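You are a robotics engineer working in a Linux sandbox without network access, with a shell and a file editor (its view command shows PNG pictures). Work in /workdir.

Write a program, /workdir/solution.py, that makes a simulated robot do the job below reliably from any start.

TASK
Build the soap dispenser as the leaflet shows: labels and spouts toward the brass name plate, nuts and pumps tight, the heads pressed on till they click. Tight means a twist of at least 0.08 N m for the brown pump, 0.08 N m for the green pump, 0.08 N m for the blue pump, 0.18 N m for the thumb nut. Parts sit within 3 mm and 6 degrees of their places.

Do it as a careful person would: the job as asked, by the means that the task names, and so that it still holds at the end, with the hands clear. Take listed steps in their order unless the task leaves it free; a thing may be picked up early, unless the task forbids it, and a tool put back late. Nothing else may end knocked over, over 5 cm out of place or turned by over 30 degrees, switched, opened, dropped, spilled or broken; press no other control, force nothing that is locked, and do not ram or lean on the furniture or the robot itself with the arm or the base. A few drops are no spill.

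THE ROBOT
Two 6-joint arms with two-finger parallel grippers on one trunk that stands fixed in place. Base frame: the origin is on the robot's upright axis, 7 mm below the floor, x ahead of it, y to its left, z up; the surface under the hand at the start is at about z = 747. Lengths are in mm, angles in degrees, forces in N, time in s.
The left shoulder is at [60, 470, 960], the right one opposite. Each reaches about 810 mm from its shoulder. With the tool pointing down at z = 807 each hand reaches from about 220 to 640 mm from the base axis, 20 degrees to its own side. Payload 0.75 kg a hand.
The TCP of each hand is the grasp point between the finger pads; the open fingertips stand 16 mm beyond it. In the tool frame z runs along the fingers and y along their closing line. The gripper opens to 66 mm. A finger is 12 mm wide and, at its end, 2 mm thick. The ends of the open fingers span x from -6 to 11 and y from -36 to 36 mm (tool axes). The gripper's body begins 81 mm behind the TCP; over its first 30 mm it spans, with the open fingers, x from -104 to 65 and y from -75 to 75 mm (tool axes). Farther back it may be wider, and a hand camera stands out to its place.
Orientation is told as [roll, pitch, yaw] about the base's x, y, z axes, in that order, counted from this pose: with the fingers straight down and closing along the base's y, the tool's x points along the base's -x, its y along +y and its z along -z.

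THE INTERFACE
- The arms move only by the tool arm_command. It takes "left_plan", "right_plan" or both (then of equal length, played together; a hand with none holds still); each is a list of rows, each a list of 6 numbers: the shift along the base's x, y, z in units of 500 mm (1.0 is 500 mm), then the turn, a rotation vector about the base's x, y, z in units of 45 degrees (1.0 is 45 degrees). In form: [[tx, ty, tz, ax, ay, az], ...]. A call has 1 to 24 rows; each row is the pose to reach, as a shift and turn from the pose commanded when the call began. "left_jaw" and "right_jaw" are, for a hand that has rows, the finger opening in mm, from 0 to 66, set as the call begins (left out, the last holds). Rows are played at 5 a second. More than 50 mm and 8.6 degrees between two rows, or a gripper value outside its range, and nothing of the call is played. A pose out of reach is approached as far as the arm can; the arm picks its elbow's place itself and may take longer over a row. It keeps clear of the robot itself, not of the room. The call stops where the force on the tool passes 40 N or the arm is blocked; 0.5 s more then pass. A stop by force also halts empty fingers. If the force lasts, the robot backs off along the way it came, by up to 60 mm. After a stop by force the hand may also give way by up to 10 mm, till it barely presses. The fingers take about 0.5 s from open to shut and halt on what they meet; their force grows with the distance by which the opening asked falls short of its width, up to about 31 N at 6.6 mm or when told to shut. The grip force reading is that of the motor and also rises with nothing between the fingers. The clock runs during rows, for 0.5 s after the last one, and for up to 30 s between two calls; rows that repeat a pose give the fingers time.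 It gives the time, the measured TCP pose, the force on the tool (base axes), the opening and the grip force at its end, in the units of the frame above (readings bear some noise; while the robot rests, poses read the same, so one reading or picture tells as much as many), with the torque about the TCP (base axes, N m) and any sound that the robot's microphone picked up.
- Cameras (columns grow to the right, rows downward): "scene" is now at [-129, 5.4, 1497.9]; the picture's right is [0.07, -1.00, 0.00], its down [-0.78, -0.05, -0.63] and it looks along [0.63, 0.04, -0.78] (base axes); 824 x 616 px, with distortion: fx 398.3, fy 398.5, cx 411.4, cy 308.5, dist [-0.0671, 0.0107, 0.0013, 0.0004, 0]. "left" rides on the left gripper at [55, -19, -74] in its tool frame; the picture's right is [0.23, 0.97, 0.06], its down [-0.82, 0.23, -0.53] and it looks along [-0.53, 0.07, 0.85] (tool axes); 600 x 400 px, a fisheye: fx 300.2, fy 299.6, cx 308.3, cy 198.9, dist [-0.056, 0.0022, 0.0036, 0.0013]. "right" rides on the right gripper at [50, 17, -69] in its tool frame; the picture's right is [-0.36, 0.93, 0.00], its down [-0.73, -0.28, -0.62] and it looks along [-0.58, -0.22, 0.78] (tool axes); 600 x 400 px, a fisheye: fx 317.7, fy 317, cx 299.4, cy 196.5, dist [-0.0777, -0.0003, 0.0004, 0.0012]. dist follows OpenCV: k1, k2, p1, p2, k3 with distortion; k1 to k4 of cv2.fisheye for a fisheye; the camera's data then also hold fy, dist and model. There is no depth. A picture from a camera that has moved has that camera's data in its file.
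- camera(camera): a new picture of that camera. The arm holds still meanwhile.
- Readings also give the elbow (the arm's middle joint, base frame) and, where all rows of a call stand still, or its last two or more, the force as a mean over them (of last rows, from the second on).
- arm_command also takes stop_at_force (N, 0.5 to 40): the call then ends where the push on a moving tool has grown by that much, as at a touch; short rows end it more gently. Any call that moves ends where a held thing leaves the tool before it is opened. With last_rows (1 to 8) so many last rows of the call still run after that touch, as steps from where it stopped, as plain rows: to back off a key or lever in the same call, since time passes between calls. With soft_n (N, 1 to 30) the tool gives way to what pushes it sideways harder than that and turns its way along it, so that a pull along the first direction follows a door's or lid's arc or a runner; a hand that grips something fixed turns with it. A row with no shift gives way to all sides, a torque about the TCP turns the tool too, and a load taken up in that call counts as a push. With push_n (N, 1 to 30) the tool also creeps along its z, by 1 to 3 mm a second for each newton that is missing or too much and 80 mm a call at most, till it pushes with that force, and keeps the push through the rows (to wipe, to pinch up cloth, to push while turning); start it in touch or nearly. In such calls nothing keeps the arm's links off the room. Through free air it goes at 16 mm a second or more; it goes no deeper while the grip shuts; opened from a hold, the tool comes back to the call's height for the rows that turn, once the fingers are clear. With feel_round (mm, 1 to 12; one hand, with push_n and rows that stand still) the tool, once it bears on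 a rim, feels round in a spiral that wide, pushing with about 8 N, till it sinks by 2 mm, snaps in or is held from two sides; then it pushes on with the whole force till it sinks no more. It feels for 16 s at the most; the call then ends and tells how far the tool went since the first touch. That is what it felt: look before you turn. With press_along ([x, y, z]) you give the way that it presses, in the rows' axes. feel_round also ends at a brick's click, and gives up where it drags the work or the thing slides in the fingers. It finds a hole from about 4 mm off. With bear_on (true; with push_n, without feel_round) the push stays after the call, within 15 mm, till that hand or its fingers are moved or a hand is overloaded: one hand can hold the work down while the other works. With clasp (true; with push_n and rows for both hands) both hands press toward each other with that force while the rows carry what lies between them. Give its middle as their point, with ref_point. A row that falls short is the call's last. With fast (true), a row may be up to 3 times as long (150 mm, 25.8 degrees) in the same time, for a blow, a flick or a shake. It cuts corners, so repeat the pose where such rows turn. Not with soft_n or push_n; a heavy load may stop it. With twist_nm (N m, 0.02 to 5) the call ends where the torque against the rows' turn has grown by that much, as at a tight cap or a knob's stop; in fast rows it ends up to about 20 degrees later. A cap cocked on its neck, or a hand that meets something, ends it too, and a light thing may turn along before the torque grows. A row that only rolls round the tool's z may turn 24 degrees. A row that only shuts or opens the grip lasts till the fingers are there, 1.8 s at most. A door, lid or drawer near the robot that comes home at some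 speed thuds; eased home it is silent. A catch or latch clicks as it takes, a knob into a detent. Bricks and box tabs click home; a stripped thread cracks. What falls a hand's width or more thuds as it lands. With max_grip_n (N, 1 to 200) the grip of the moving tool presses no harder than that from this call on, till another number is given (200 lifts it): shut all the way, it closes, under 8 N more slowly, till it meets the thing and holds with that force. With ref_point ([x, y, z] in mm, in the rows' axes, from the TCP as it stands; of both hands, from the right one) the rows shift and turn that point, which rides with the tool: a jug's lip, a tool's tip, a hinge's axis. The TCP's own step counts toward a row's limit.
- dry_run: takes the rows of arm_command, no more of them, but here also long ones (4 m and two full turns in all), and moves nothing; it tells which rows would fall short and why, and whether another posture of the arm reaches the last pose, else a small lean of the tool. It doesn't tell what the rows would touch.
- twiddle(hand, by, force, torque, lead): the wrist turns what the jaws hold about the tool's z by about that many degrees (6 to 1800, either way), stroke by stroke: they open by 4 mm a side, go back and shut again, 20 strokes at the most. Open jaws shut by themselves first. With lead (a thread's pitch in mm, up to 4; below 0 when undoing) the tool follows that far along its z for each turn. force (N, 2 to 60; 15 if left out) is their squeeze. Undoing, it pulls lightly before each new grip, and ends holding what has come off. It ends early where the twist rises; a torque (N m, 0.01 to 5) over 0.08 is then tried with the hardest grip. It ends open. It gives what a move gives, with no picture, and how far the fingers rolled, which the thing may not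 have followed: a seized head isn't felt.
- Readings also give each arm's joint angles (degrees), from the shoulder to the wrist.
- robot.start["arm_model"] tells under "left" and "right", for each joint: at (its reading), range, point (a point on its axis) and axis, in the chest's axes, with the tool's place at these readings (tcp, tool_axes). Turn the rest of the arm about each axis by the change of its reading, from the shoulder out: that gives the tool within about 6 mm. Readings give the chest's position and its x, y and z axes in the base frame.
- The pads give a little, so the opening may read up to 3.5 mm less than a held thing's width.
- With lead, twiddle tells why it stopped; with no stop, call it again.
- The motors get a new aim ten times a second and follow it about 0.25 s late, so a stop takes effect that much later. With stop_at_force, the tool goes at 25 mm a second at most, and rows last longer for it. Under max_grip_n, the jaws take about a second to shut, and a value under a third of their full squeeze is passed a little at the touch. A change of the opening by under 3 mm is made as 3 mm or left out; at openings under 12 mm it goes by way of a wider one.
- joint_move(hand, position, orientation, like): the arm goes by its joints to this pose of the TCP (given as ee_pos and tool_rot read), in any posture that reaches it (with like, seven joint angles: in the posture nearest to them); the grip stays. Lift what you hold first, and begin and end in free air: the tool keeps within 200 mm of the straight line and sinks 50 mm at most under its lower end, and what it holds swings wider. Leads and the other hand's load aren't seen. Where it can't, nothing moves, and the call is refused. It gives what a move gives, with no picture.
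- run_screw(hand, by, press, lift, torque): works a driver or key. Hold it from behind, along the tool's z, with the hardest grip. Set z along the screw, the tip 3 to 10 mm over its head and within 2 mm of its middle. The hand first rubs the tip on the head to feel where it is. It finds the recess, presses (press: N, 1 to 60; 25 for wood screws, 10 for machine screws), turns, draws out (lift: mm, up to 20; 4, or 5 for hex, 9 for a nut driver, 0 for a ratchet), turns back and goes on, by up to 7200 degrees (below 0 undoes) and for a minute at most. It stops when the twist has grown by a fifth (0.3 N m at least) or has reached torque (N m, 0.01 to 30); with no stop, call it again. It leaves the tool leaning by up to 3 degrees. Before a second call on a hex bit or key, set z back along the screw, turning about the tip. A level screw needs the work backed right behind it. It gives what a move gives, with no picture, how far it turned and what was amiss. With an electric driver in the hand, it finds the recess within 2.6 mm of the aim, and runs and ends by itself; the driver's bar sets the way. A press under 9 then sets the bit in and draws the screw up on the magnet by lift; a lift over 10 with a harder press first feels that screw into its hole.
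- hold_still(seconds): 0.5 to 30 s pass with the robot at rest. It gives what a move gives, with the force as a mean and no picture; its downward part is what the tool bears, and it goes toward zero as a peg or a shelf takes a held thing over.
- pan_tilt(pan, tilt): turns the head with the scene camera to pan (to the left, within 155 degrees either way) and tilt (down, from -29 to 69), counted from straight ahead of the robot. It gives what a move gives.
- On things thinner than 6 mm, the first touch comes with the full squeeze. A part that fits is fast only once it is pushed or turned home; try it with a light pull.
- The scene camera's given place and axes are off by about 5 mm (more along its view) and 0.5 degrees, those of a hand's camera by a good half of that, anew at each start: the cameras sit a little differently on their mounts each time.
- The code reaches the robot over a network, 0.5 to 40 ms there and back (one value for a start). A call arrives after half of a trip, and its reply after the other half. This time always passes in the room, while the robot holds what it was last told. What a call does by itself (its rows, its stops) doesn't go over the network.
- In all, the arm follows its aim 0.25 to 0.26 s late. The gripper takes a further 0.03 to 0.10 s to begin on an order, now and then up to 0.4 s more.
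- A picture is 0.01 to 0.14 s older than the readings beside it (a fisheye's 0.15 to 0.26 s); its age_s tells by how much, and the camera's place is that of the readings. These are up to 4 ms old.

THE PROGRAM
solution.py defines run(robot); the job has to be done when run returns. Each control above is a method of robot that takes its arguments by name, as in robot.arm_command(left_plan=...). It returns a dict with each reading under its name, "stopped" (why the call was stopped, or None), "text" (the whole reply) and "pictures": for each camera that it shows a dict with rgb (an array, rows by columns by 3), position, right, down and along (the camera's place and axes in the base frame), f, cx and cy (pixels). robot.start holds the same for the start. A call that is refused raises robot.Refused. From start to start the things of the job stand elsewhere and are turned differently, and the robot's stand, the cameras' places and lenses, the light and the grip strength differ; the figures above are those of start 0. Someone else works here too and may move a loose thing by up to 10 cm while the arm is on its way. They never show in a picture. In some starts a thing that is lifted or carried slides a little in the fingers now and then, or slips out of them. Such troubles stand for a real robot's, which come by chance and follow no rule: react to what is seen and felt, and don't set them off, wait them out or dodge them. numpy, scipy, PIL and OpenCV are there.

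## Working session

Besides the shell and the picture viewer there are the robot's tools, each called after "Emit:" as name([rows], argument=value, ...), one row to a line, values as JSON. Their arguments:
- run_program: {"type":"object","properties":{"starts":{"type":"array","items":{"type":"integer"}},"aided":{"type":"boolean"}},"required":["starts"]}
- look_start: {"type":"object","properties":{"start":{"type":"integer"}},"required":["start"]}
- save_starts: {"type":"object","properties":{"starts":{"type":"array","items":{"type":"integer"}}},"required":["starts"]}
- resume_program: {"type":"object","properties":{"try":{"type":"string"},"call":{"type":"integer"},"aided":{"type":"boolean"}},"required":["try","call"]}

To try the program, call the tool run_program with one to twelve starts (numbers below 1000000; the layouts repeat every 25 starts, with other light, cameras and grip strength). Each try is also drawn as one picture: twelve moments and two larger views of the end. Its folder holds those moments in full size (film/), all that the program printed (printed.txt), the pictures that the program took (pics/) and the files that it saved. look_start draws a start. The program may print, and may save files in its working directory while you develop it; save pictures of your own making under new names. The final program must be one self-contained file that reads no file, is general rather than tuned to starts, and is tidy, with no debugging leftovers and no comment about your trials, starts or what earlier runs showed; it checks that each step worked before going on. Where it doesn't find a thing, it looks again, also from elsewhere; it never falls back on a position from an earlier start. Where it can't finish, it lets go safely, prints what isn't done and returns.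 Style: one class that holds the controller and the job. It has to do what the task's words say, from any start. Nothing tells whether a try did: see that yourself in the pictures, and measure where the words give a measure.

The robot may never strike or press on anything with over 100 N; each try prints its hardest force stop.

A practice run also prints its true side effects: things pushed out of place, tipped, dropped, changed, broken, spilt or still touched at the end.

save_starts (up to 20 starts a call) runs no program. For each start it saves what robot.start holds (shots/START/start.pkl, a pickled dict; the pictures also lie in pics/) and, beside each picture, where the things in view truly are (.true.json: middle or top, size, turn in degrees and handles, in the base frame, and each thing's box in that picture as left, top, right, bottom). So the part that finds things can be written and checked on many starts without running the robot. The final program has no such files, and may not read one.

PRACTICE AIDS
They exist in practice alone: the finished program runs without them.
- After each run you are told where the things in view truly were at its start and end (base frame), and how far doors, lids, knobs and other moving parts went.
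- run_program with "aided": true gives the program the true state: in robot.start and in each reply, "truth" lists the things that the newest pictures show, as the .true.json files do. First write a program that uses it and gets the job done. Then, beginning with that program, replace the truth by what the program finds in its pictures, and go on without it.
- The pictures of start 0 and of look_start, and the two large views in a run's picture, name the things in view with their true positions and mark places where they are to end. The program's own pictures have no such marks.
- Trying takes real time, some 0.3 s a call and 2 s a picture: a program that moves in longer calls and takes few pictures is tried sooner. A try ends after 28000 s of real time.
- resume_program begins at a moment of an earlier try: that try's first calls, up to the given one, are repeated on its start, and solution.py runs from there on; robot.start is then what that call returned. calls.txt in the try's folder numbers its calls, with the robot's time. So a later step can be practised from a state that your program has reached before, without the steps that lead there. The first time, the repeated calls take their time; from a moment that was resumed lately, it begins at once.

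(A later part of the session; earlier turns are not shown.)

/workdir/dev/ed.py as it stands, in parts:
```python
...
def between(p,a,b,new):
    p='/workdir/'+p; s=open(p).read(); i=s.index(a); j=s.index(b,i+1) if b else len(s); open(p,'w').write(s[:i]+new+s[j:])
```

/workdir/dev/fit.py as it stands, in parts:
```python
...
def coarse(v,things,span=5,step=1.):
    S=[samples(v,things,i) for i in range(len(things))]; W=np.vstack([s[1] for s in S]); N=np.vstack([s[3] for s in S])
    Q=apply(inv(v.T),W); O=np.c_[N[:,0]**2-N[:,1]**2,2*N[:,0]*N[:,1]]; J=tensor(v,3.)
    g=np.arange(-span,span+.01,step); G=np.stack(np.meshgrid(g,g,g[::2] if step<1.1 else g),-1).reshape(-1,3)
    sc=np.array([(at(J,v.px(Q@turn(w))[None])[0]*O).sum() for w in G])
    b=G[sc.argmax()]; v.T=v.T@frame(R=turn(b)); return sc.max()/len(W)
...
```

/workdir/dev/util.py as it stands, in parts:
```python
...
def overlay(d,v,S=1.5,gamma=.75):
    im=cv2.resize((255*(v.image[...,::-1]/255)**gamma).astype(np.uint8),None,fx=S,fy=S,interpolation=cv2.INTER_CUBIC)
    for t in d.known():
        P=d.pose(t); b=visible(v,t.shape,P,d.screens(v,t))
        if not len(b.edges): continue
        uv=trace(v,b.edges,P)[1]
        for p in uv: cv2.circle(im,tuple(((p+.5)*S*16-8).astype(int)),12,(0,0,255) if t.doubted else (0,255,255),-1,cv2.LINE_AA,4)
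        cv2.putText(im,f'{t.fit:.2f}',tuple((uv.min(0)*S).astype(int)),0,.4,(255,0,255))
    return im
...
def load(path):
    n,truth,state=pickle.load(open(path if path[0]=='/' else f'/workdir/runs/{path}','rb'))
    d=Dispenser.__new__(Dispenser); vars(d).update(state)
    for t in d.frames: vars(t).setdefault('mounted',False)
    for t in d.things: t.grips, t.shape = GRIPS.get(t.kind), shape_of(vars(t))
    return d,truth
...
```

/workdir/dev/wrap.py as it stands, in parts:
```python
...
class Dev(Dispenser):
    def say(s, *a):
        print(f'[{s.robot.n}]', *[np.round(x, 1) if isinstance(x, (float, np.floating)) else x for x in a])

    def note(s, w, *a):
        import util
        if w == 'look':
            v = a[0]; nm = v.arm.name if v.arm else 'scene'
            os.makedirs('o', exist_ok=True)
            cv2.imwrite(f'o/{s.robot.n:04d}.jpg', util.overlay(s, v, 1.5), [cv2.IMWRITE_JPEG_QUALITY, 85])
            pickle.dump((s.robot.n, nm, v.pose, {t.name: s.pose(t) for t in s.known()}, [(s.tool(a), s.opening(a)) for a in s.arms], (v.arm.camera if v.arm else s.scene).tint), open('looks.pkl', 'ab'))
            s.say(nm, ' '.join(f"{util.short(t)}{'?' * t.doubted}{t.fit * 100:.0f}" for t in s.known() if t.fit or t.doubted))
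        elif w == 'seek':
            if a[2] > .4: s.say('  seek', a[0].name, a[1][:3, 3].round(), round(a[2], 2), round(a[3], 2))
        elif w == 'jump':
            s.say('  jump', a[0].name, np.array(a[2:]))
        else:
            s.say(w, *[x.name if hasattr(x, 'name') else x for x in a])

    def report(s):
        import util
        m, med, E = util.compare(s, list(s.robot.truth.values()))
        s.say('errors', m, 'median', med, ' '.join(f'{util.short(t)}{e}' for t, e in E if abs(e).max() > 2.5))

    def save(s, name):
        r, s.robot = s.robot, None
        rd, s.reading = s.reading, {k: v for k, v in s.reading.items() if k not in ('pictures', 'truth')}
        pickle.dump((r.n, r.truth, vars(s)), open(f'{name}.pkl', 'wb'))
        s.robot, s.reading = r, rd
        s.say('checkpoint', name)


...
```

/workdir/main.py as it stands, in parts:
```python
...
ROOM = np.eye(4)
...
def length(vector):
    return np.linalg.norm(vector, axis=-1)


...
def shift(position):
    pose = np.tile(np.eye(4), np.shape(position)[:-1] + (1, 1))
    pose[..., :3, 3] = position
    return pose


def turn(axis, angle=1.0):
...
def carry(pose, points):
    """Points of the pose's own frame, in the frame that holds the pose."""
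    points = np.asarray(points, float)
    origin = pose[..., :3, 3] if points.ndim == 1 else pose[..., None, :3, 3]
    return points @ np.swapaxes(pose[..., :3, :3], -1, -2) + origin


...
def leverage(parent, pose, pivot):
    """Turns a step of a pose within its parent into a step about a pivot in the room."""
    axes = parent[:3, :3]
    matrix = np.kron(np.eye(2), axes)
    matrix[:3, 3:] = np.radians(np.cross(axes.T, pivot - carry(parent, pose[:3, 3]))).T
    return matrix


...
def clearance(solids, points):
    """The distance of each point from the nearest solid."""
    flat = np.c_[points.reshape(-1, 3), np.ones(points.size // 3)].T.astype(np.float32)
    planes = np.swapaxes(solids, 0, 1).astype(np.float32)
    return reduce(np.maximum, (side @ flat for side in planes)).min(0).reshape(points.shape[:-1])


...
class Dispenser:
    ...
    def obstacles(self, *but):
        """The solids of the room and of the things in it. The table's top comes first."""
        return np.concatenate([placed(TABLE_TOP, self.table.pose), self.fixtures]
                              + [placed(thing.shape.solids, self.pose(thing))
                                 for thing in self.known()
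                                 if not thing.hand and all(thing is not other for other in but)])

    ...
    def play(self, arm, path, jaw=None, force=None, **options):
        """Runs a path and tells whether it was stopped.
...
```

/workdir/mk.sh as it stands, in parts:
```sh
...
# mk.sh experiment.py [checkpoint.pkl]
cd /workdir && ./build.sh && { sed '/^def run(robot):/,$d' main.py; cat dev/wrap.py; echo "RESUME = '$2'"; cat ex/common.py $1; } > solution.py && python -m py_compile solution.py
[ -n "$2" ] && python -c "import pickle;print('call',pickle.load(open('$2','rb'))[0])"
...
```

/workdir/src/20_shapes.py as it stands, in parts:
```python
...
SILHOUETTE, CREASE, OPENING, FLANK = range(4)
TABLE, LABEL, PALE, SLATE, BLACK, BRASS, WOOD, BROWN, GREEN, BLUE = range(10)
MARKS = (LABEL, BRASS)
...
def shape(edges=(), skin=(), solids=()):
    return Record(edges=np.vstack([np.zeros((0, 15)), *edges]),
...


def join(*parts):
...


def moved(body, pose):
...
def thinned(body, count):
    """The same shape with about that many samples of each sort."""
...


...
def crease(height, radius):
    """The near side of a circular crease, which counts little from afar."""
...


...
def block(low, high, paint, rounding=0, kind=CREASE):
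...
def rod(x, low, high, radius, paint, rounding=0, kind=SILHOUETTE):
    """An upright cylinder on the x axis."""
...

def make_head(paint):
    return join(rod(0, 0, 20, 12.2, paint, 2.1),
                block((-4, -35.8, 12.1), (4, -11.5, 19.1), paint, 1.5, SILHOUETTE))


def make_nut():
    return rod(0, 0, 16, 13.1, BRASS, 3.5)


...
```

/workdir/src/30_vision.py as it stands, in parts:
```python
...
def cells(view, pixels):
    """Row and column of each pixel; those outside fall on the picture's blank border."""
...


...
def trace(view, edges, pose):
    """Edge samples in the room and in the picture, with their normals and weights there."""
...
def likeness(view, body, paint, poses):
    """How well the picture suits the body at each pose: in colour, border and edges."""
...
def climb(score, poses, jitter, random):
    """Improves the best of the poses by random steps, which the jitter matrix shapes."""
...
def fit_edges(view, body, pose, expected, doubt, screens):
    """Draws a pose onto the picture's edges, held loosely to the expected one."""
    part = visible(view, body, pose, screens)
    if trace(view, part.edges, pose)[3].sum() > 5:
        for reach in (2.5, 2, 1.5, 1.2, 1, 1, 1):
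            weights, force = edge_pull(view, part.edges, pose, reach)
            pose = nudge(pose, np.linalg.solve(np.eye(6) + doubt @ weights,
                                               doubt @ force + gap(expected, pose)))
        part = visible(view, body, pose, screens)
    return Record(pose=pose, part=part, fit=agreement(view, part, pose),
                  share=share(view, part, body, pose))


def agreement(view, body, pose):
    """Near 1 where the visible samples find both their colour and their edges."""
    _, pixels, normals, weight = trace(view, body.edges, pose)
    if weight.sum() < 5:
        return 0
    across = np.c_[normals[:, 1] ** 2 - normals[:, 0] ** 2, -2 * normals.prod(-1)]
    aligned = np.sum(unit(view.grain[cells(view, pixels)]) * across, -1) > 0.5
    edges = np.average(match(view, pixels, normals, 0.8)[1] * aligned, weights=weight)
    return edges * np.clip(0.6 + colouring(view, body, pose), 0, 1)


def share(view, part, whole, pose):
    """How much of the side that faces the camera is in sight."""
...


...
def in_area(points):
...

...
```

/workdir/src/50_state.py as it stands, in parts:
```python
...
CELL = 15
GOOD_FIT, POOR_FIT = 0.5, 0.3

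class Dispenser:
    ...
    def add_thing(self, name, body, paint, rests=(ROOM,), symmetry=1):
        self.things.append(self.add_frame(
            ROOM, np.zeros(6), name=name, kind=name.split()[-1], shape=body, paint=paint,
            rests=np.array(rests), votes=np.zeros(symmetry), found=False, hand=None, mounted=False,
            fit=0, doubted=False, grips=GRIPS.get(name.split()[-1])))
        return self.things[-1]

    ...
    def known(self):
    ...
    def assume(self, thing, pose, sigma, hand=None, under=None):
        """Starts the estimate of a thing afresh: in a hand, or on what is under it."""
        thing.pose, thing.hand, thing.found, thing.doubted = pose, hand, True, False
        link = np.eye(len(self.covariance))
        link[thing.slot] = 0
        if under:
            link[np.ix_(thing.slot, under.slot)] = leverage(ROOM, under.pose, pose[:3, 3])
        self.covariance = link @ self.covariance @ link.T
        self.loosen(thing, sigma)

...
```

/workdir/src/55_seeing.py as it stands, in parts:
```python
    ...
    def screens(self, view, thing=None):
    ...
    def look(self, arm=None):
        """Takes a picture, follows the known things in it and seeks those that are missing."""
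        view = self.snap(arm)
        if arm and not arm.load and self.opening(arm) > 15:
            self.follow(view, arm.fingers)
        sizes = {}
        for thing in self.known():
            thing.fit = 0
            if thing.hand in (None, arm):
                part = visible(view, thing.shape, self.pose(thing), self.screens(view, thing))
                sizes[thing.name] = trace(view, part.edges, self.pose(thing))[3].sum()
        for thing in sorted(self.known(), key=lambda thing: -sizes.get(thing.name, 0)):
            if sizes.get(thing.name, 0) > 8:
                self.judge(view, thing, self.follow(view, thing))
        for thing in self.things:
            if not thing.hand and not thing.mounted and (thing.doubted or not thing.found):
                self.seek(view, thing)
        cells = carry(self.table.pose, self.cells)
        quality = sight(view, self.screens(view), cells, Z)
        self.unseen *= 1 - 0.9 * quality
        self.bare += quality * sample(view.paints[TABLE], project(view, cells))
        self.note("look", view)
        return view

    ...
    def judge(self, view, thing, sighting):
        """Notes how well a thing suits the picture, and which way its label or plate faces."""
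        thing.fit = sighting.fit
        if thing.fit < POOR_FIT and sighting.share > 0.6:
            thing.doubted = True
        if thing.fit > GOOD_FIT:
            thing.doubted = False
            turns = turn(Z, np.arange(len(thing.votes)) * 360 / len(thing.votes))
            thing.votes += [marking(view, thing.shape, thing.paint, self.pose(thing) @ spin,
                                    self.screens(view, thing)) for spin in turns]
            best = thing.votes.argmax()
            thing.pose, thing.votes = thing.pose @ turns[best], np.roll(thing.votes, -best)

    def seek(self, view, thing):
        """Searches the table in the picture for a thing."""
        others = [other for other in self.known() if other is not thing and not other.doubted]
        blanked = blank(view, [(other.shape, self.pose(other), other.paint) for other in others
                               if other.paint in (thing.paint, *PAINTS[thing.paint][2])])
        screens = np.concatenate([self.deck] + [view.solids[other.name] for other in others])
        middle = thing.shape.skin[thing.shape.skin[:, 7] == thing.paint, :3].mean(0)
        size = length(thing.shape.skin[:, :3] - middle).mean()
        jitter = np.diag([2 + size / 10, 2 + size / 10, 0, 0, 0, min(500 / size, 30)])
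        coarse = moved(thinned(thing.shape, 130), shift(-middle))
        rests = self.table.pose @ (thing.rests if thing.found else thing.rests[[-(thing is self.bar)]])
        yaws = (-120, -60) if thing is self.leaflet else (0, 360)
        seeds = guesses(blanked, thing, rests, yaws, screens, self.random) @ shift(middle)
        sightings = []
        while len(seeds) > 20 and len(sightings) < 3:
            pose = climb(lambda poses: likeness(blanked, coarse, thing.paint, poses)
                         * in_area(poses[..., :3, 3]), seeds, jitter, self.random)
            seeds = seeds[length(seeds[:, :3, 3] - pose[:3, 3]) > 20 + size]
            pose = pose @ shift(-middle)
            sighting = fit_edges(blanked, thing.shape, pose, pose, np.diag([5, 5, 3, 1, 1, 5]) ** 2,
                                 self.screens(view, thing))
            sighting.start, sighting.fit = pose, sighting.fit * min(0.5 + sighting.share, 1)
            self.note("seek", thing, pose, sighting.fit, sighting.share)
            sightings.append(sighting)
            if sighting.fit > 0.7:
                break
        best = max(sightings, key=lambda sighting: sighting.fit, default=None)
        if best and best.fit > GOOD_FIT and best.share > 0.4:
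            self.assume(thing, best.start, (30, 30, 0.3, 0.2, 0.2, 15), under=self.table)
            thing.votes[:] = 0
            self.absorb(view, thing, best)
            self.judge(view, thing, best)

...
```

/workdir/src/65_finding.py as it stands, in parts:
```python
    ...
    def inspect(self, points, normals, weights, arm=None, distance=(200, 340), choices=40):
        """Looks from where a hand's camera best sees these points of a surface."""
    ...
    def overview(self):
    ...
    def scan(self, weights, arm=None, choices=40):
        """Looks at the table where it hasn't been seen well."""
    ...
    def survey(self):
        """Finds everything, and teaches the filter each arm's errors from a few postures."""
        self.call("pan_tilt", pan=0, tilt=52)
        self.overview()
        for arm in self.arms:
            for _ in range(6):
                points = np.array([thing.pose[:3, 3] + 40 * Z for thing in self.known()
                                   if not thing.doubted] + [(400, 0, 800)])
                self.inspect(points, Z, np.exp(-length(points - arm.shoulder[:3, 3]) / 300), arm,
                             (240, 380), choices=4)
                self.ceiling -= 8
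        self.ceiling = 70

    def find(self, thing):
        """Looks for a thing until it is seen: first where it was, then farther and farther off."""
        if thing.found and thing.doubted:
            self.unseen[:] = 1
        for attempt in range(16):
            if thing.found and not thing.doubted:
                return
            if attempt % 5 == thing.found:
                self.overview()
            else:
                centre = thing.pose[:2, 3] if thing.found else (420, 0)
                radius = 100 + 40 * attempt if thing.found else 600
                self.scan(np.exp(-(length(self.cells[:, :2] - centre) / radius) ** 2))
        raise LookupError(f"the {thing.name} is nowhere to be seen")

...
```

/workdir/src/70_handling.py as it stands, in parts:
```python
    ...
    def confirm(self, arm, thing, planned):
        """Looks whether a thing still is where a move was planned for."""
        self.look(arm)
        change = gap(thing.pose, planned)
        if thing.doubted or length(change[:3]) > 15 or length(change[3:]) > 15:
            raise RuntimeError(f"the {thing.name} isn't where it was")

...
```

View /workdir/v/a.png

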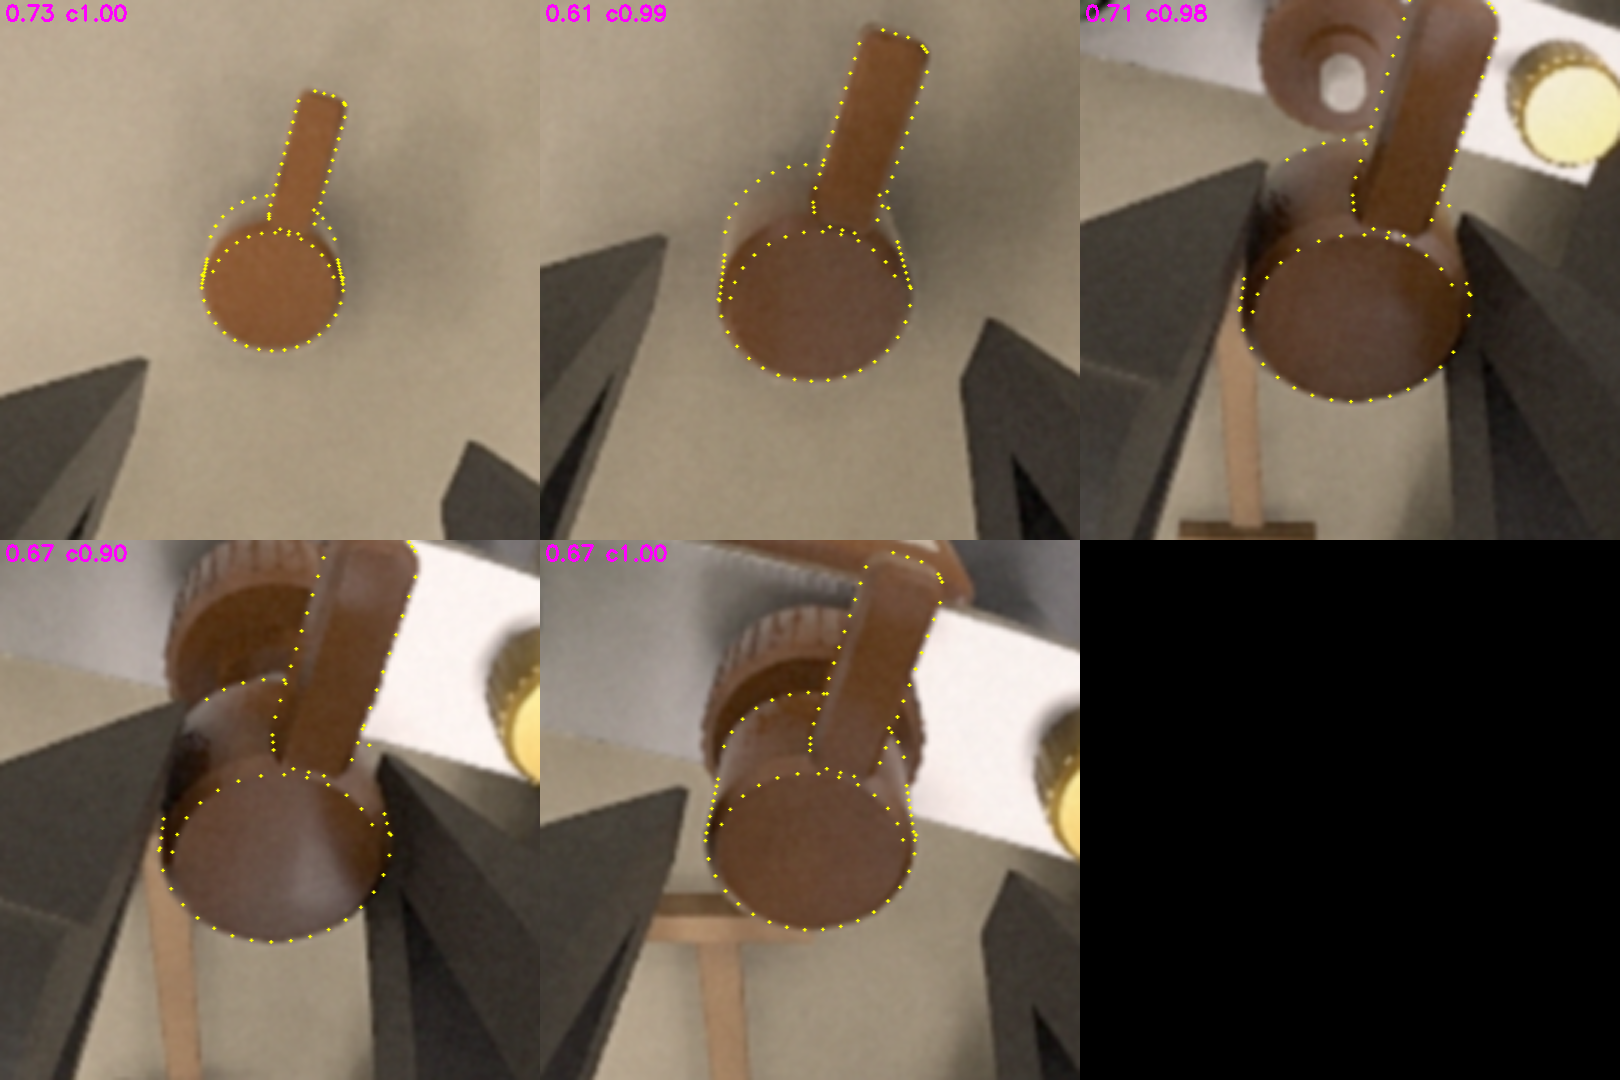

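```bash
cd /workdir
./e <<'E'
between('src/20_shapes.py','def make_head(paint):','def make_nut','''def make_head(paint):
    return join(rod(0, 0, 20, 12.5, paint, 2.7), crease(20, 11),
                block((-3.9, -35.8, 12.3), (3.9, -11.5, 19.7), paint, 1.5, SILHOUETTE))


''')
between('src/30_vision.py','    return Record(pose=pose, part=part, fit=agreement','def agreement','''    fit, seen = agreement(view, part, pose), share(view, part, body, pose)
    return Record(pose=pose, part=part, fit=fit, share=seen,
                  worth=fit * min(0.5 + seen, 1) * min(0.6 + extent(view, part, pose) / 100, 1))


def extent(view, body, pose):
    """The length of the edges in the picture, in stretches of four pixels."""
    return trace(view, body.edges, pose)[3].sum()


''')
sub('src/30_vision.py','if trace(view, part.edges, pose)[3].sum() > 5:','if extent(view, part, pose) > 5:')
sub('src/55_seeing.py','trace(view, part.edges, self.pose(thing))[3].sum()','extent(view, part, self.pose(thing))')
sub('src/55_seeing.py','(thing.doubted or not thing.found):','thing.trust < SURE:')
between('src/55_seeing.py','        thing.fit = sighting.fit\n','            turns = turn(Z','''        thing.fit = sighting.fit
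        if sighting.fit <= GOOD_FIT and sighting.share > 0.6:
            thing.trust *= 0 if sighting.fit < POOR_FIT else 0.8 if thing.trust < SURE else 1
        if sighting.fit > GOOD_FIT:
            thing.trust = max(thing.trust, sighting.worth)
''')
sub('src/55_seeing.py','other is not thing and not other.doubted]','other is not thing and other.trust]')
between('src/55_seeing.py','        sightings = []\n','            thing.votes[:] = 0','''        taken = self.obstacles(*[other for other in self.things if other.trust < SURE])[1:]
        best = None
        for _ in range(3):
            if len(seeds) < 20 or (best and best.fit > 0.7):
                break
            pose = climb(lambda poses: likeness(blanked, coarse, thing.paint, poses)
                         * in_area(poses[..., :3, 3]), seeds, jitter, self.random)
            seeds = seeds[length(seeds[:, :3, 3] - pose[:3, 3]) > 20 + size]
            overlap = np.mean(clearance(taken, carry(pose, coarse.skin[:, :3])) < 0)
            pose = pose @ shift(-middle)
            sighting = fit_edges(blanked, thing.shape, pose, pose, np.diag([5, 5, 3, 1, 1, 5]) ** 2,
                                 self.screens(view, thing))
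            self.note("seek", thing, pose, sighting.fit, sighting.share, sighting.worth, overlap)
            if (sighting.fit * min(0.5 + sighting.share, 1) > GOOD_FIT and sighting.share > 0.4
                    and overlap < 0.1 and sighting.worth > (best.worth if best else 0)):
                best, start = sighting, pose
        if best and best.worth > thing.trust + 0.04:
            self.assume(thing, start, (30, 30, 0.3, 0.2, 0.2, 15), under=self.table)
''')
sub('src/50_state.py','GOOD_FIT, POOR_FIT = 0.5, 0.3','SURE, GOOD_FIT, POOR_FIT = 0.6, 0.5, 0.3')
sub('src/50_state.py','fit=0, doubted=False,','fit=0, trust=0,')
between('src/50_state.py','        """Starts the estimate','        self.covariance = link @','''        """Starts the estimate of a thing afresh: in a hand, on the table or on the base."""
        thing.pose, thing.hand, thing.found, thing.mounted = pose, hand, True, under is self.base
        link = np.eye(len(self.covariance))
        link[thing.slot] = 0
        if under is self.table:
            link[np.ix_(thing.slot, under.slot)] = leverage(ROOM, under.pose, pose[:3, 3])
''')
sub('src/65_finding.py','if not thing.doubted] + [(400','if thing.trust] + [(400')
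between('src/65_finding.py','    def find(self, thing):',None,'''    def examine(self, thing, paints=range(BLUE + 1)):
        """Takes a close look at a thing, or at its faces with these paints."""
        skin = moved(thing.shape, self.pose(thing)).skin
        skin = thinned(shape(skin=[skin[np.isin(skin[:, 7], paints)]]), 150).skin
        size = length(np.ptp(skin[:, :3], axis=0))
        self.inspect(skin[:, :3] + 2 * skin[:, 3:6], skin[:, 3:6], skin[:, 6],
                     distance=(130 + size / 2, 280 + size / 2))

    def find(self, thing):
        """Looks for a thing till it is beyond doubt: where it was, then ever farther off."""
        if thing.found and not thing.trust:
            self.unseen[:] = 1
        for attempt in range(24):
            if thing.trust > SURE - attempt / 200:
                return
            if thing.trust and attempt % 3 < 2:
                self.examine(thing)
            elif attempt % 6 == 2:
                self.overview()
            else:
                centre = thing.pose[:2, 3] if thing.found else (420, 0)
                radius = 100 + 40 * attempt if thing.found else 600
                self.scan(np.exp(-(length(self.cells[:, :2] - centre) / radius) ** 2))
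        raise LookupError(f"the {thing.name} is nowhere to be seen")

    def read_mark(self, thing):
        """Looks at the side where the label or plate should be, till that is beyond doubt."""
        for attempt in range(8):
            self.find(thing)
            if thing.votes[0] - thing.votes[1:].max(initial=0 if attempt < 3 else -np.inf) > 100:
                return
            self.examine(thing, MARKS)
        raise LookupError(f"the front of the {thing.name} can't be made out")
''')
sub('src/70_handling.py','if thing.doubted or length(change','if not thing.trust or length(change')
sub('src/70_handling.py','thing.doubted = True','thing.trust = 0')
sub('dev/wrap.py',"{'?' * t.doubted}{t.fit * 100:.0f}\" for t in s.known() if t.fit or t.doubted","{'?' * (not t.trust)}{t.fit * 100:.0f}\" for t in s.known() if t.fit or not t.trust")
sub('dev/wrap.py',"round(a[2], 2), round(a[3], 2))","(100 * np.array(a[2:])).astype(int))")
sub('dev/util.py',"if t.doubted else","if not t.trust else")
sub('dev/wrap.py',"vars(t).setdefault('mounted',False)","vars(t).setdefault('mounted',False); vars(t).setdefault('trust',.7)")
sub('dev/util.py',"vars(t).setdefault('mounted',False)","vars(t).setdefault('mounted',False); vars(t).setdefault('trust',.7)")
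E
grep -n doubted src/* dev/wrap.py dev/util.py
cat > ex/survey.py <<'E'
def experiment(d):
    d.survey(); d.report()
    for t in d.things:
        try: d.find(t)
        except LookupError as e: print(e)
    for t in [d.base]+d.bottles: d.read_mark(t); d.say('  mark',t.name,t.votes)
    d.report(); d.say('trust',[int(100*t.trust) for t in d.things]); d.save('survey')
E
./mk.sh ex/survey.py
```

```text
(no output)
```

Emit:
run_program(starts=[0,11,12,18,19,20,21,22,23,24], aided=true)

```text
start 0: the program ran to its end; ended at 94 s after 42 calls; force stops 0; side effects: none; picture: runs/031_start0/film.png
truly, at the start (base frame, mm): dispenser base middle [348.0, 108.0, 808.0], turned -5.0 degrees; brown bottle middle [417.0, 459.0, 808.0], turned 147.0 degrees; green bottle middle [421.0, 290.0, 808.0], turned -147.0 degrees; blue bottle middle [572.0, 447.0, 808.0], turned -36.0 degrees; lock bar middle [282.0, 335.0, 764.0], turned 100.0 degrees; brown pump middle [465.0, -198.0, 763.0], turned -68.0 degrees; brown pump head middle [305.0, -47.0, 757.0], turned -154.0 degrees; green pump middle [419.0, -451.0, 763.0], turned -59.0 degrees; green pump head middle [502.0, -112.0, 757.0], turned 89.0 degrees; blue pump middle [446.0, 5.0, 763.0], turned -32.0 degrees; blue pump head middle [374.0, -153.0, 757.0], turned -75.0 degrees; thumb nut middle [256.0, -210.0, 755.0], turned -4.0 degrees; thumb nut middle [597.0, -96.0, 755.0], turned -38.0 degrees; pump stand middle [560.0, -246.0, 802.0], turned -70.0 degrees; bar rest middle [284.0, 331.0, 754.0], turned -79.0 degrees; leaflet middle [654.0, 155.0, 879.0], turned -82.0 degrees
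truly, at the end (base frame, mm): dispenser base middle [348.0, 108.0, 808.0], turned -5.0 degrees; brown bottle middle [417.0, 459.0, 808.0], turned 147.0 degrees; green bottle middle [421.0, 290.0, 808.0], turned -147.0 degrees; blue bottle middle [572.0, 447.0, 808.0], turned -36.0 degrees; lock bar middle [282.0, 335.0, 764.0], turned 100.0 degrees; brown pump middle [465.0, -198.0, 763.0], turned -68.0 degrees; brown pump head middle [305.0, -47.0, 757.0], turned -154.0 degrees; green pump middle [419.0, -451.0, 763.0], turned -59.0 degrees; green pump head middle [502.0, -112.0, 757.0], turned 89.0 degrees; blue pump middle [446.0, 5.0, 763.0], turned -32.0 degrees; blue pump head middle [374.0, -153.0, 757.0], turned -75.0 degrees; thumb nut middle [256.0, -210.0, 755.0], turned -4.0 degrees; thumb nut middle [597.0, -96.0, 755.0], turned -38.0 degrees; bar rest middle [284.0, 331.0, 754.0], turned -79.0 degrees; green tea carton middle [301.0, 974.0, 781.0], turned -82.0 degrees

start 11: the program ran to its end; ended at 122 s after 42 calls; force stops 0; side effects: none; picture: runs/031_start11/film.png
truly, at the start (base frame, mm): dispenser base middle [427.0, -187.0, 807.0], turned -95.0 degrees; brown bottle middle [558.0, -97.0, 807.0], turned -100.0 degrees; green bottle middle [537.0, 150.0, 807.0], turned 27.0 degrees; blue bottle middle [555.0, 42.0, 807.0], turned 0.0 degrees; lock bar middle [394.0, 188.0, 763.0], turned -104.0 degrees; brown pump middle [497.0, -606.0, 762.0], turned -115.0 degrees; brown pump head middle [225.0, -386.0, 756.0], turned 114.0 degrees; green pump middle [539.0, -512.0, 762.0], turned -92.0 degrees; green pump head middle [220.0, -510.0, 756.0], turned -143.0 degrees; blue pump middle [328.0, -438.0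, 762.0], turned 64.0 degrees; blue pump head middle [572.0, -183.0, 756.0], turned -107.0 degrees; thumb nut middle [325.0, -87.0, 754.0], turned 41.0 degrees; thumb nut middle [350.0, -130.0, 754.0], turned 104.0 degrees; pump stand middle [420.0, -507.0, 801.0], turned -106.0 degrees; bar rest middle [397.0, 192.0, 753.0], turned -124.0 degrees; coffee spoon middle [510.0, 756.0, 763.0], turned -104.0 degrees
truly, at the end (base frame, mm): dispenser base middle [427.0, -187.0, 807.0], turned -95.0 degrees; brown bottle middle [558.0, -97.0, 807.0], turned -100.0 degrees; green bottle middle [537.0, 150.0, 807.0], turned 27.0 degrees; blue bottle middle [555.0, 42.0, 807.0], turned 0.0 degrees; lock bar middle [394.0, 188.0, 763.0], turned -104.0 degrees; brown pump head middle [225.0, -386.0, 756.0], turned 114.0 degrees; green pump middle [539.0, -512.0, 762.0], turned -92.0 degrees; green pump head middle [220.0, -510.0, 756.0], turned -143.0 degrees; blue pump middle [328.0, -438.0, 762.0], turned 64.0 degrees; blue pump head middle [572.0, -183.0, 756.0], turned -107.0 degrees; thumb nut middle [325.0, -87.0, 754.0], turned 41.0 degrees; thumb nut middle [350.0, -130.0, 754.0], turned 104.0 degrees; bar rest middle [397.0, 192.0, 753.0], turned -124.0 degrees; leaflet middle [739.0, -281.0, 879.0], turned -106.0 degrees

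start 12: the program ran to its end; ended at 176 s after 62 calls; force stops 0; side effects: none; picture: runs/031_start12/film.png
truly, at the start (base frame, mm): dispenser base middle [523.0, 13.0, 800.0], turned -139.0 degrees; brown bottle middle [454.0, 315.0, 801.0], turned 131.0 degrees; green bottle middle [477.0, 214.0, 801.0], turned 100.0 degrees; blue bottle middle [529.0, 496.0, 801.0], turned 164.0 degrees; lock bar middle [334.0, 279.0, 757.0], turned -108.0 degrees; brown pump middle [470.0, -361.0, 756.0], turned -136.0 degrees; brown pump head middle [645.0, -198.0, 750.0], turned -145.0 degrees; green pump middle [291.0, -77.0, 756.0], turned -127.0 degrees; green pump head middle [668.0, -254.0, 750.0], turned -124.0 degrees; blue pump head middle [405.0, 136.0, 750.0], turned -117.0 degrees; thumb nut middle [363.0, -469.0, 748.0], turned -169.0 degrees; thumb nut middle [346.0, -82.0, 748.0], turned 87.0 degrees; bar rest middle [336.0, 282.0, 747.0], turned -95.0 degrees; pump stand middle [526.0, -302.0, 795.0], turned -103.0 degrees
truly, at the end (base frame, mm): dispenser base middle [523.0, 13.0, 800.0], turned -139.0 degrees; brown bottle middle [454.0, 315.0, 801.0], turned 131.0 degrees; green bottle middle [477.0, 214.0, 801.0], turned 100.0 degrees; blue bottle middle [529.0, 496.0, 801.0], turned 164.0 degrees; lock bar middle [334.0, 279.0, 757.0], turned -108.0 degrees; brown pump middle [470.0, -361.0, 756.0], turned -136.0 degrees; brown pump head middle [645.0, -198.0, 750.0], turned -145.0 degrees; green pump middle [291.0, -77.0, 756.0], turned -127.0 degrees; green pump head middle [668.0, -254.0, 750.0], turned -124.0 degrees; blue pump middle [628.0, -372.0, 756.0], turned 49.0 degrees; blue pump head middle [405.0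, 136.0, 750.0], turned -117.0 degrees; thumb nut middle [363.0, -469.0, 748.0], turned -169.0 degrees; thumb nut middle [346.0, -82.0, 748.0], turned 87.0 degrees; bar rest middle [336.0, 282.0, 747.0], turned -95.0 degrees; pump stand middle [526.0, -302.0, 795.0], turned -103.0 degrees

start 18: the program ran to its end; ended at 102 s after 40 calls; force stops 0; side effects: none; picture: runs/031_start18/film.png
truly, at the start (base frame, mm): dispenser base middle [425.0, 1.0, 802.0], turned -101.0 degrees; brown bottle middle [307.0, -72.0, 803.0], turned 134.0 degrees; green bottle middle [449.0, 209.0, 803.0], turned -89.0 degrees; blue bottle middle [520.0, 191.0, 803.0], turned 147.0 degrees; lock bar middle [320.0, 217.0, 759.0], turned -105.0 degrees; brown pump middle [290.0, -457.0, 758.0], turned 52.0 degrees; brown pump head middle [320.0, -139.0, 752.0], turned 114.0 degrees; green pump middle [440.0, -565.0, 758.0], turned -142.0 degrees; green pump head middle [241.0, -51.0, 752.0], turned 172.0 degrees; blue pump middle [525.0, -376.0, 758.0], turned 36.0 degrees; blue pump head middle [378.0, -474.0, 752.0], turned -142.0 degrees; thumb nut middle [299.0, -295.0, 750.0], turned -8.0 degrees; thumb nut middle [616.0, -444.0, 750.0], turned 13.0 degrees; pump stand middle [487.0, -385.0, 797.0], turned -92.0 degrees; bar rest middle [320.0, 217.0, 749.0], turned -96.0 degrees; leaflet middle [754.0, -101.0, 874.0], turned -88.0 degrees
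truly, at the end (base frame, mm): dispenser base middle [425.0, 1.0, 802.0], turned -101.0 degrees; brown bottle middle [307.0, -72.0, 803.0], turned 134.0 degrees; green bottle middle [449.0, 209.0, 803.0], turned -89.0 degrees; blue bottle middle [520.0, 191.0, 803.0], turned 147.0 degrees; lock bar middle [320.0, 217.0, 759.0], turned -105.0 degrees; brown pump middle [290.0, -457.0, 758.0], turned 52.0 degrees; brown pump head middle [320.0, -139.0, 752.0], turned 114.0 degrees; green pump middle [440.0, -565.0, 758.0], turned -142.0 degrees; green pump head middle [241.0, -51.0, 752.0], turned 172.0 degrees; blue pump middle [525.0, -376.0, 758.0], turned 36.0 degrees; blue pump head middle [378.0, -474.0, 752.0], turned -142.0 degrees; thumb nut middle [299.0, -295.0, 750.0], turned -8.0 degrees; thumb nut middle [616.0, -444.0, 750.0], turned 13.0 degrees; bar rest middle [320.0, 217.0, 749.0], turned -96.0 degrees; pump stand middle [487.0, -385.0, 797.0], turned -92.0 degrees; leaflet middle [754.0, -101.0, 874.0], turned -88.0 degrees

start 19: the program ran to its end; ended at 106 s after 43 calls; force stops 0; side effects: none; picture: runs/031_start19/film.png
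truly, at the start (base frame, mm): dispenser base middle [448.0, -1.0, 795.0], turned -13.0 degrees; brown bottle middle [331.0, 215.0, 795.0], turned 179.0 degrees; green bottle middle [395.0, 99.0, 795.0], turned 96.0 degrees; blue bottle middle [624.0, 392.0, 795.0], turned -64.0 degrees; lock bar middle [446.0, 333.0, 751.0], turned 90.0 degrees; brown pump middle [597.0, -376.0, 750.0], turned 16.0 degrees; brown pump head middle [287.0, -383.0, 744.0], turned 41.0 degrees; green pump middle [495.0, -301.0, 750.0], turned -179.0 degrees; green pump head middle [613.0, 67.0, 744.0], turned -69.0 degrees; blue pump middle [306.0, -214.0, 750.0], turned 76.0 degrees; blue pump head middle [462.0, 151.0, 744.0], turned -93.0 degrees; thumb nut middle [398.0, -235.0, 742.0], turned 106.0 degrees; thumb nut middle [355.0, -131.0, 742.0], turned 47.0 degrees; pump stand middle [539.0, -256.0, 789.0], turned -81.0 degrees; bar rest middle [441.0, 332.0, 741.0], turned -92.0 degrees
truly, at the end (base frame, mm): dispenser base middle [448.0, -1.0, 795.0], turned -13.0 degrees; brown bottle middle [331.0, 215.0, 795.0], turned 179.0 degrees; green bottle middle [395.0, 99.0, 795.0], turned 96.0 degrees; blue bottle middle [624.0, 392.0, 795.0], turned -64.0 degrees; lock bar middle [446.0, 333.0, 751.0], turned 90.0 degrees; brown pump middle [597.0, -376.0, 750.0], turned 16.0 degrees; brown pump head middle [287.0, -383.0, 744.0], turned 41.0 degrees; green pump middle [495.0, -301.0, 750.0], turned -179.0 degrees; green pump head middle [613.0, 67.0, 744.0], turned -69.0 degrees; blue pump middle [306.0, -214.0, 750.0], turned 76.0 degrees; blue pump head middle [462.0, 151.0, 744.0], turned -93.0 degrees; thumb nut middle [398.0, -235.0, 742.0], turned 106.0 degrees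; thumb nut middle [355.0, -131.0, 742.0], turned 47.0 degrees; bar rest middle [441.0, 332.0, 741.0], turned -92.0 degrees; leaflet middle [794.0, 12.0, 867.0], turned -100.0 degrees

start 20: the program ran to its end; ended at 123 s after 50 calls; force stops 0; side effects: none; picture: runs/031_start20/film.png
truly, at the start (base frame, mm): dispenser base middle [418.0, 103.0, 798.0], turned -60.0 degrees; brown bottle middle [489.0, 168.0, 799.0], turned 39.0 degrees; green bottle middle [427.0, 406.0, 799.0], turned -28.0 degrees; blue bottle middle [242.0, 230.0, 799.0], turned -81.0 degrees; lock bar middle [281.0, 435.0, 755.0], turned 80.0 degrees; brown pump middle [385.0, -144.0, 754.0], turned -42.0 degrees; brown pump head middle [560.0, 142.0, 748.0], turned -148.0 degrees; green pump middle [516.0, -281.0, 754.0], turned -71.0 degrees; green pump head middle [272.0, 84.0, 748.0], turned -56.0 degrees; blue pump middle [382.0, -64.0, 754.0], turned 9.0 degrees; blue pump head middle [339.0, 20.0, 748.0], turned -171.0 degrees; thumb nut middle [469.0, -112.0, 746.0], turned 34.0 degrees; thumb nut middle [564.0, 68.0, 746.0], turned 155.0 degrees; bar rest middle [281.0, 441.0, 745.0], turned -110.0 degrees; leaflet middle [755.0, 264.0, 870.0], turned -79.0 degrees; pump stand middle [616.0, -109.0, 793.0], turned -80.0 degrees
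truly, at the end (base frame, mm): dispenser base middle [418.0, 103.0, 798.0], turned -60.0 degrees; brown bottle middle [489.0, 168.0, 799.0], turned 39.0 degrees; green bottle middle [427.0, 406.0, 799.0], turned -28.0 degrees; blue bottle middle [242.0, 230.0, 799.0], turned -81.0 degrees; lock bar middle [281.0, 435.0, 755.0], turned 80.0 degrees; brown pump middle [385.0, -144.0, 754.0], turned -42.0 degrees; brown pump head middle [560.0, 142.0, 748.0], turned -148.0 degrees; green pump middle [516.0, -281.0, 754.0], turned -71.0 degrees; green pump head middle [272.0, 84.0, 748.0], turned -56.0 degrees; blue pump middle [382.0, -64.0, 754.0], turned 9.0 degrees; blue pump head middle [339.0, 20.0, 748.0], turned -171.0 degrees; thumb nut middle [469.0, -112.0, 746.0], turned 34.0 degrees; thumb nut middle [564.0, 68.0, 746.0], turned 155.0 degrees; bar rest middle [281.0, 441.0, 745.0], turned -110.0 degrees

start 21: the program ran to its end; ended at 124 s after 49 calls; force stops 0; side effects: none; picture: runs/031_start21/film.png
truly, at the start (base frame, mm): dispenser base middle [482.0, 9.0, 806.0], turned -89.0 degrees; brown bottle middle [527.0, 200.0, 806.0], turned 123.0 degrees; green bottle middle [552.0, 434.0, 806.0], turned -133.0 degrees; blue bottle middle [284.0, 245.0, 806.0], turned 137.0 degrees; lock bar middle [415.0, 311.0, 762.0], turned -98.0 degrees; brown pump middle [668.0, -30.0, 761.0], turned 73.0 degrees; brown pump head middle [505.0, -253.0, 755.0], turned -93.0 degrees; green pump middle [411.0, -202.0, 761.0], turned 155.0 degrees; green pump head middle [407.0, -335.0, 755.0], turned -140.0 degrees; blue pump middle [344.0, -255.0, 761.0], turned -33.0 degrees; blue pump head middle [705.0, -386.0, 755.0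], turned 138.0 degrees; thumb nut middle [533.0, -351.0, 753.0], turned 170.0 degrees; thumb nut middle [481.0, -364.0, 753.0], turned -119.0 degrees; bar rest middle [410.0, 314.0, 752.0], turned -102.0 degrees; pump stand middle [628.0, -230.0, 800.0], turned -57.0 degrees
truly, at the end (base frame, mm): dispenser base middle [482.0, 9.0, 806.0], turned -89.0 degrees; brown bottle middle [527.0, 200.0, 806.0], turned 123.0 degrees; green bottle middle [552.0, 434.0, 806.0], turned -133.0 degrees; blue bottle middle [284.0, 245.0, 806.0], turned 137.0 degrees; lock bar middle [415.0, 311.0, 762.0], turned -98.0 degrees; brown pump middle [668.0, -30.0, 761.0], turned 73.0 degrees; brown pump head middle [505.0, -253.0, 755.0], turned -93.0 degrees; green pump middle [411.0, -202.0, 761.0], turned 155.0 degrees; green pump head middle [407.0, -335.0, 755.0], turned -140.0 degrees; blue pump middle [344.0, -255.0, 761.0], turned -33.0 degrees; blue pump head middle [705.0, -386.0, 755.0], turned 138.0 degrees; thumb nut middle [533.0, -351.0, 753.0], turned 170.0 degrees; thumb nut middle [481.0, -364.0, 753.0], turned -119.0 degrees; bar rest middle [410.0, 314.0, 752.0], turned -102.0 degrees; leaflet middle [793.0, 37.0, 878.0], turned -80.0 degrees

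start 22: the program ran to its end; ended at 188 s after 70 calls; force stops 0; side effects: none; picture: runs/031_start22/film.png
truly, at the start (base frame, mm): dispenser base middle [533.0, 42.0, 802.0], turned -166.0 degrees; brown bottle middle [524.0, 378.0, 803.0], turned 29.0 degrees; green bottle middle [617.0, 163.0, 803.0], turned 170.0 degrees; blue bottle middle [555.0, 248.0, 803.0], turned -63.0 degrees; lock bar middle [320.0, 221.0, 759.0], turned -91.0 degrees; brown pump middle [703.0, -267.0, 758.0], turned -150.0 degrees; brown pump head middle [357.0, -75.0, 752.0], turned -163.0 degrees; green pump middle [570.0, -91.0, 758.0], turned -107.0 degrees; green pump head middle [657.0, 231.0, 752.0], turned -9.0 degrees; blue pump middle [372.0, -173.0, 758.0], turned -177.0 degrees; blue pump head middle [519.0, -363.0, 752.0], turned -37.0 degrees; thumb nut middle [529.0, -260.0, 750.0], turned 75.0 degrees; thumb nut middle [478.0, 232.0, 750.0], turned 116.0 degrees; bar rest middle [315.0, 221.0, 749.0], turned -83.0 degrees; pump stand middle [602.0, -161.0, 797.0], turned -36.0 degrees
truly, at the end (base frame, mm): dispenser base middle [533.0, 42.0, 802.0], turned -166.0 degrees; brown bottle middle [524.0, 378.0, 803.0], turned 29.0 degrees; green bottle middle [617.0, 163.0, 803.0], turned 170.0 degrees; blue bottle middle [555.0, 248.0, 803.0], turned -63.0 degrees; lock bar middle [320.0, 221.0, 759.0], turned -91.0 degrees; brown pump middle [703.0, -267.0, 758.0], turned -150.0 degrees; brown pump head middle [357.0, -75.0, 752.0], turned -163.0 degrees; green pump middle [570.0, -91.0, 758.0], turned -107.0 degrees; green pump head middle [657.0, 231.0, 752.0], turned -9.0 degrees; blue pump middle [372.0, -173.0, 758.0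], turned -177.0 degrees; blue pump head middle [519.0, -363.0, 752.0], turned -37.0 degrees; thumb nut middle [529.0, -260.0, 750.0], turned 75.0 degrees; thumb nut middle [478.0, 232.0, 750.0], turned 116.0 degrees; pump stand middle [602.0, -161.0, 797.0], turned -36.0 degrees; bar rest middle [315.0, 221.0, 749.0], turned -83.0 degrees

start 23: the program ran to its end; ended at 120 s after 51 calls; force stops 0; side effects: none; picture: runs/031_start23/film.png
truly, at the start (base frame, mm): dispenser base middle [538.0, 32.0, 801.0], turned -96.0 degrees; brown bottle middle [572.0, 293.0, 801.0], turned -148.0 degrees; green bottle middle [686.0, 559.0, 801.0], turned -113.0 degrees; blue bottle middle [604.0, 409.0, 801.0], turned 25.0 degrees; lock bar middle [430.0, 260.0, 757.0], turned 80.0 degrees; brown pump middle [571.0, -392.0, 756.0], turned -75.0 degrees; brown pump head middle [449.0, -92.0, 750.0], turned -57.0 degrees; green pump middle [630.0, -5.0, 756.0], turned 61.0 degrees; green pump head middle [444.0, -6.0, 750.0], turned -141.0 degrees; blue pump middle [329.0, -311.0, 756.0], turned -73.0 degrees; blue pump head middle [358.0, -97.0, 750.0], turned 26.0 degrees; thumb nut middle [498.0, -266.0, 748.0], turned -72.0 degrees; thumb nut middle [348.0, -219.0, 748.0], turned -72.0 degrees; bar rest middle [435.0, 262.0, 747.0], turned -98.0 degrees; pump stand middle [680.0, -220.0, 795.0], turned -155.0 degrees
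truly, at the end (base frame, mm): dispenser base middle [538.0, 32.0, 801.0], turned -96.0 degrees; brown bottle middle [572.0, 293.0, 801.0], turned -148.0 degrees; green bottle middle [686.0, 559.0, 801.0], turned -113.0 degrees; blue bottle middle [604.0, 409.0, 801.0], turned 25.0 degrees; lock bar middle [430.0, 260.0, 757.0], turned 80.0 degrees; brown pump middle [571.0, -392.0, 756.0], turned -75.0 degrees; brown pump head middle [449.0, -92.0, 750.0], turned -57.0 degrees; green pump middle [630.0, -5.0, 756.0], turned 61.0 degrees; green pump head middle [444.0, -6.0, 750.0], turned -141.0 degrees; blue pump middle [329.0, -311.0, 756.0], turned -73.0 degrees; blue pump head middle [358.0, -97.0, 750.0], turned 26.0 degrees; thumb nut middle [498.0, -266.0, 748.0], turned -72.0 degrees; thumb nut middle [348.0, -219.0, 748.0], turned -72.0 degrees; bar rest middle [435.0, 262.0, 747.0], turned -98.0 degrees; leaflet middle [893.0, 88.0, 873.0], turned -104.0 degrees

start 24: the program ran to its end; ended at 95 s after 41 calls; force stops 0; side effects: none; picture: runs/031_start24/film.png
truly, at the start (base frame, mm): dispenser base middle [405.0, -22.0, 795.0], turned -154.0 degrees; brown bottle middle [561.0, 62.0, 796.0], turned -148.0 degrees; green bottle middle [573.0, 343.0, 796.0], turned 140.0 degrees; blue bottle middle [661.0, 163.0, 796.0], turned 174.0 degrees; lock bar middle [408.0, 216.0, 752.0], turned -65.0 degrees; brown pump middle [260.0, -245.0, 751.0], turned 91.0 degrees; brown pump head middle [401.0, -115.0, 745.0], turned 114.0 degrees; green pump middle [545.0, -371.0, 750.0], turned 71.0 degrees; green pump head middle [345.0, -470.0, 745.0], turned -1.0 degrees; blue pump middle [272.0, -355.0, 751.0], turned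 152.0 degrees; blue pump head middle [452.0, -419.0, 745.0], turned 25.0 degrees; thumb nut middle [327.0, 163.0, 743.0], turned -53.0 degrees; thumb nut middle [406.0, -297.0, 743.0], turned 47.0 degrees; bar rest middle [412.0, 216.0, 742.0], turned -82.0 degrees; pump stand middle [569.0, -314.0, 790.0], turned -91.0 degrees
truly, at the end (base frame, mm): dispenser base middle [405.0, -22.0, 795.0], turned -154.0 degrees; brown bottle middle [561.0, 62.0, 796.0], turned -148.0 degrees; green bottle middle [573.0, 343.0, 796.0], turned 140.0 degrees; blue bottle middle [661.0, 163.0, 796.0], turned 174.0 degrees; lock bar middle [408.0, 216.0, 752.0], turned -65.0 degrees; brown pump middle [260.0, -245.0, 751.0], turned 91.0 degrees; brown pump head middle [401.0, -115.0, 745.0], turned 114.0 degrees; green pump middle [545.0, -371.0, 750.0], turned 71.0 degrees; green pump head middle [345.0, -470.0, 745.0], turned -1.0 degrees; blue pump middle [272.0, -355.0, 751.0], turned 152.0 degrees; blue pump head middle [452.0, -419.0, 745.0], turned 25.0 degrees; thumb nut middle [327.0, 163.0, 743.0], turned -53.0 degrees; thumb nut middle [406.0, -297.0, 743.0], turned 47.0 degrees; bar rest middle [412.0, 216.0, 742.0], turned -82.0 degrees; green tea carton middle [511.0, 894.0, 769.0], turned -90.0 degrees; coffee spoon middle [394.0, 877.0, 751.0], turned -94.0 degrees
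```

```bash
cd /workdir && for r in runs/031_*; do echo $r; grep -E "errors|trust|calls|Error|nowhere" $r/dev.txt | tail -3 | cut -c1-400; done
```

```text
runs/031_start0
[42] errors [] median [ 2.51 -1.39 -3.1 ] 
[42] trust [86, 82, 74, 91, 81, 82, 85, 78, 71, 75, 71, 69, 71, 65, 65]
calls 42 real 100 sim 93.7 cpu 17
runs/031_start11
[42] errors [] median [-1.62  1.03 -0.85] lf:[14.96 17.76 -9.15 -1.78]
[42] trust [66, 85, 77, 89, 81, 84, 83, 69, 70, 78, 67, 72, 67, 71, 70]
calls 42 real 149 sim 121.5 cpu 43
runs/031_start12
[62] errors [] median [ 2.51 -1.56 -1.82] lf:[ 3.31 -0.48  0.49  0.5 ]
[62] trust [74, 79, 70, 89, 77, 82, 80, 71, 74, 0, 67, 64, 69, 68, 67]
calls 62 real 188 sim 176.3 cpu 50
runs/031_start18
[40] errors [] median [ 0.66  0.35 -3.09] lf:[ 4.21 -0.55  1.05  0.38]
[40] trust [89, 80, 66, 86, 75, 80, 83, 76, 70, 70, 64, 61, 69, 65, 60]
calls 40 real 123 sim 101.9 cpu 24
runs/031_start19
[43] errors [] median [ 1.39  1.7  -3.3 ] lf:[ 3.16  1.2   0.57 -0.35] bB:[-1.75  3.   -0.03  1.77]
[43] trust [75, 83, 70, 92, 80, 80, 82, 63, 72, 73, 72, 73, 71, 70, 73]
calls 43 real 114 sim 106.1 cpu 20
runs/031_start20
[50] errors [] median [-1.76 -6.34 -3.6 ] lf:[ 4.44  0.38  1.15 -0.43] bar:[ 0.13  3.19  0.   -0.01]
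[50] trust [86, 84, 73, 80, 79, 77, 70, 72, 73, 69, 67, 71, 71, 71, 67]
calls 50 real 122 sim 123.0 cpu 22
runs/031_start21
[49] errors [] median [ 0.96  2.8  -0.3 ] bar:[-3.87  0.63  0.03  0.62] rB:[-3.02  0.69 -0.04  0.98] gB:[-3.8   2.67  0.08  0.42] bB:[-4.64  0.   -0.12  0.52] bH:[ 2.77 -0.29 -0.24  1.63]
[49] trust [64, 81, 76, 89, 80, 76, 75, 71, 79, 80, 67, 69, 65, 72, 71]
calls 49 real 114 sim 123.6 cpu 17
runs/031_start22
[70] errors [] median [ 1.92  2.32 -2.87] lf:[-0.06 -0.98  4.65  0.1 ]
[70] trust [85, 80, 68, 84, 84, 81, 82, 78, 66, 77, 73, 60, 64, 64, 72]
calls 70 real 194 sim 188.0 cpu 52
runs/031_start23
[51] errors [] median [ 0.89  0.48 -4.07] lf:[ 3.65 -0.58 -2.   -0.68] rB:[-2.98  1.02 -0.02  0.02] gB:[-3.66  2.81  0.    1.25]
[51] trust [87, 84, 71, 91, 75, 80, 80, 70, 71, 70, 71, 73, 75, 70, 70]
calls 51 real 116 sim 119.8 cpu 17
runs/031_start24
[41] errors [] median [-4.45 -1.54 -1.71] lf:[ 2.93 -0.49  0.41 -0.39] gB:[ 0.21  2.52 -0.2  -1.25]
[41] trust [77, 82, 79, 89, 61, 83, 77, 76, 73, 0, 64, 68, 67, 69, 70]
calls 41 real 116 sim 95.3 cpu 22
```

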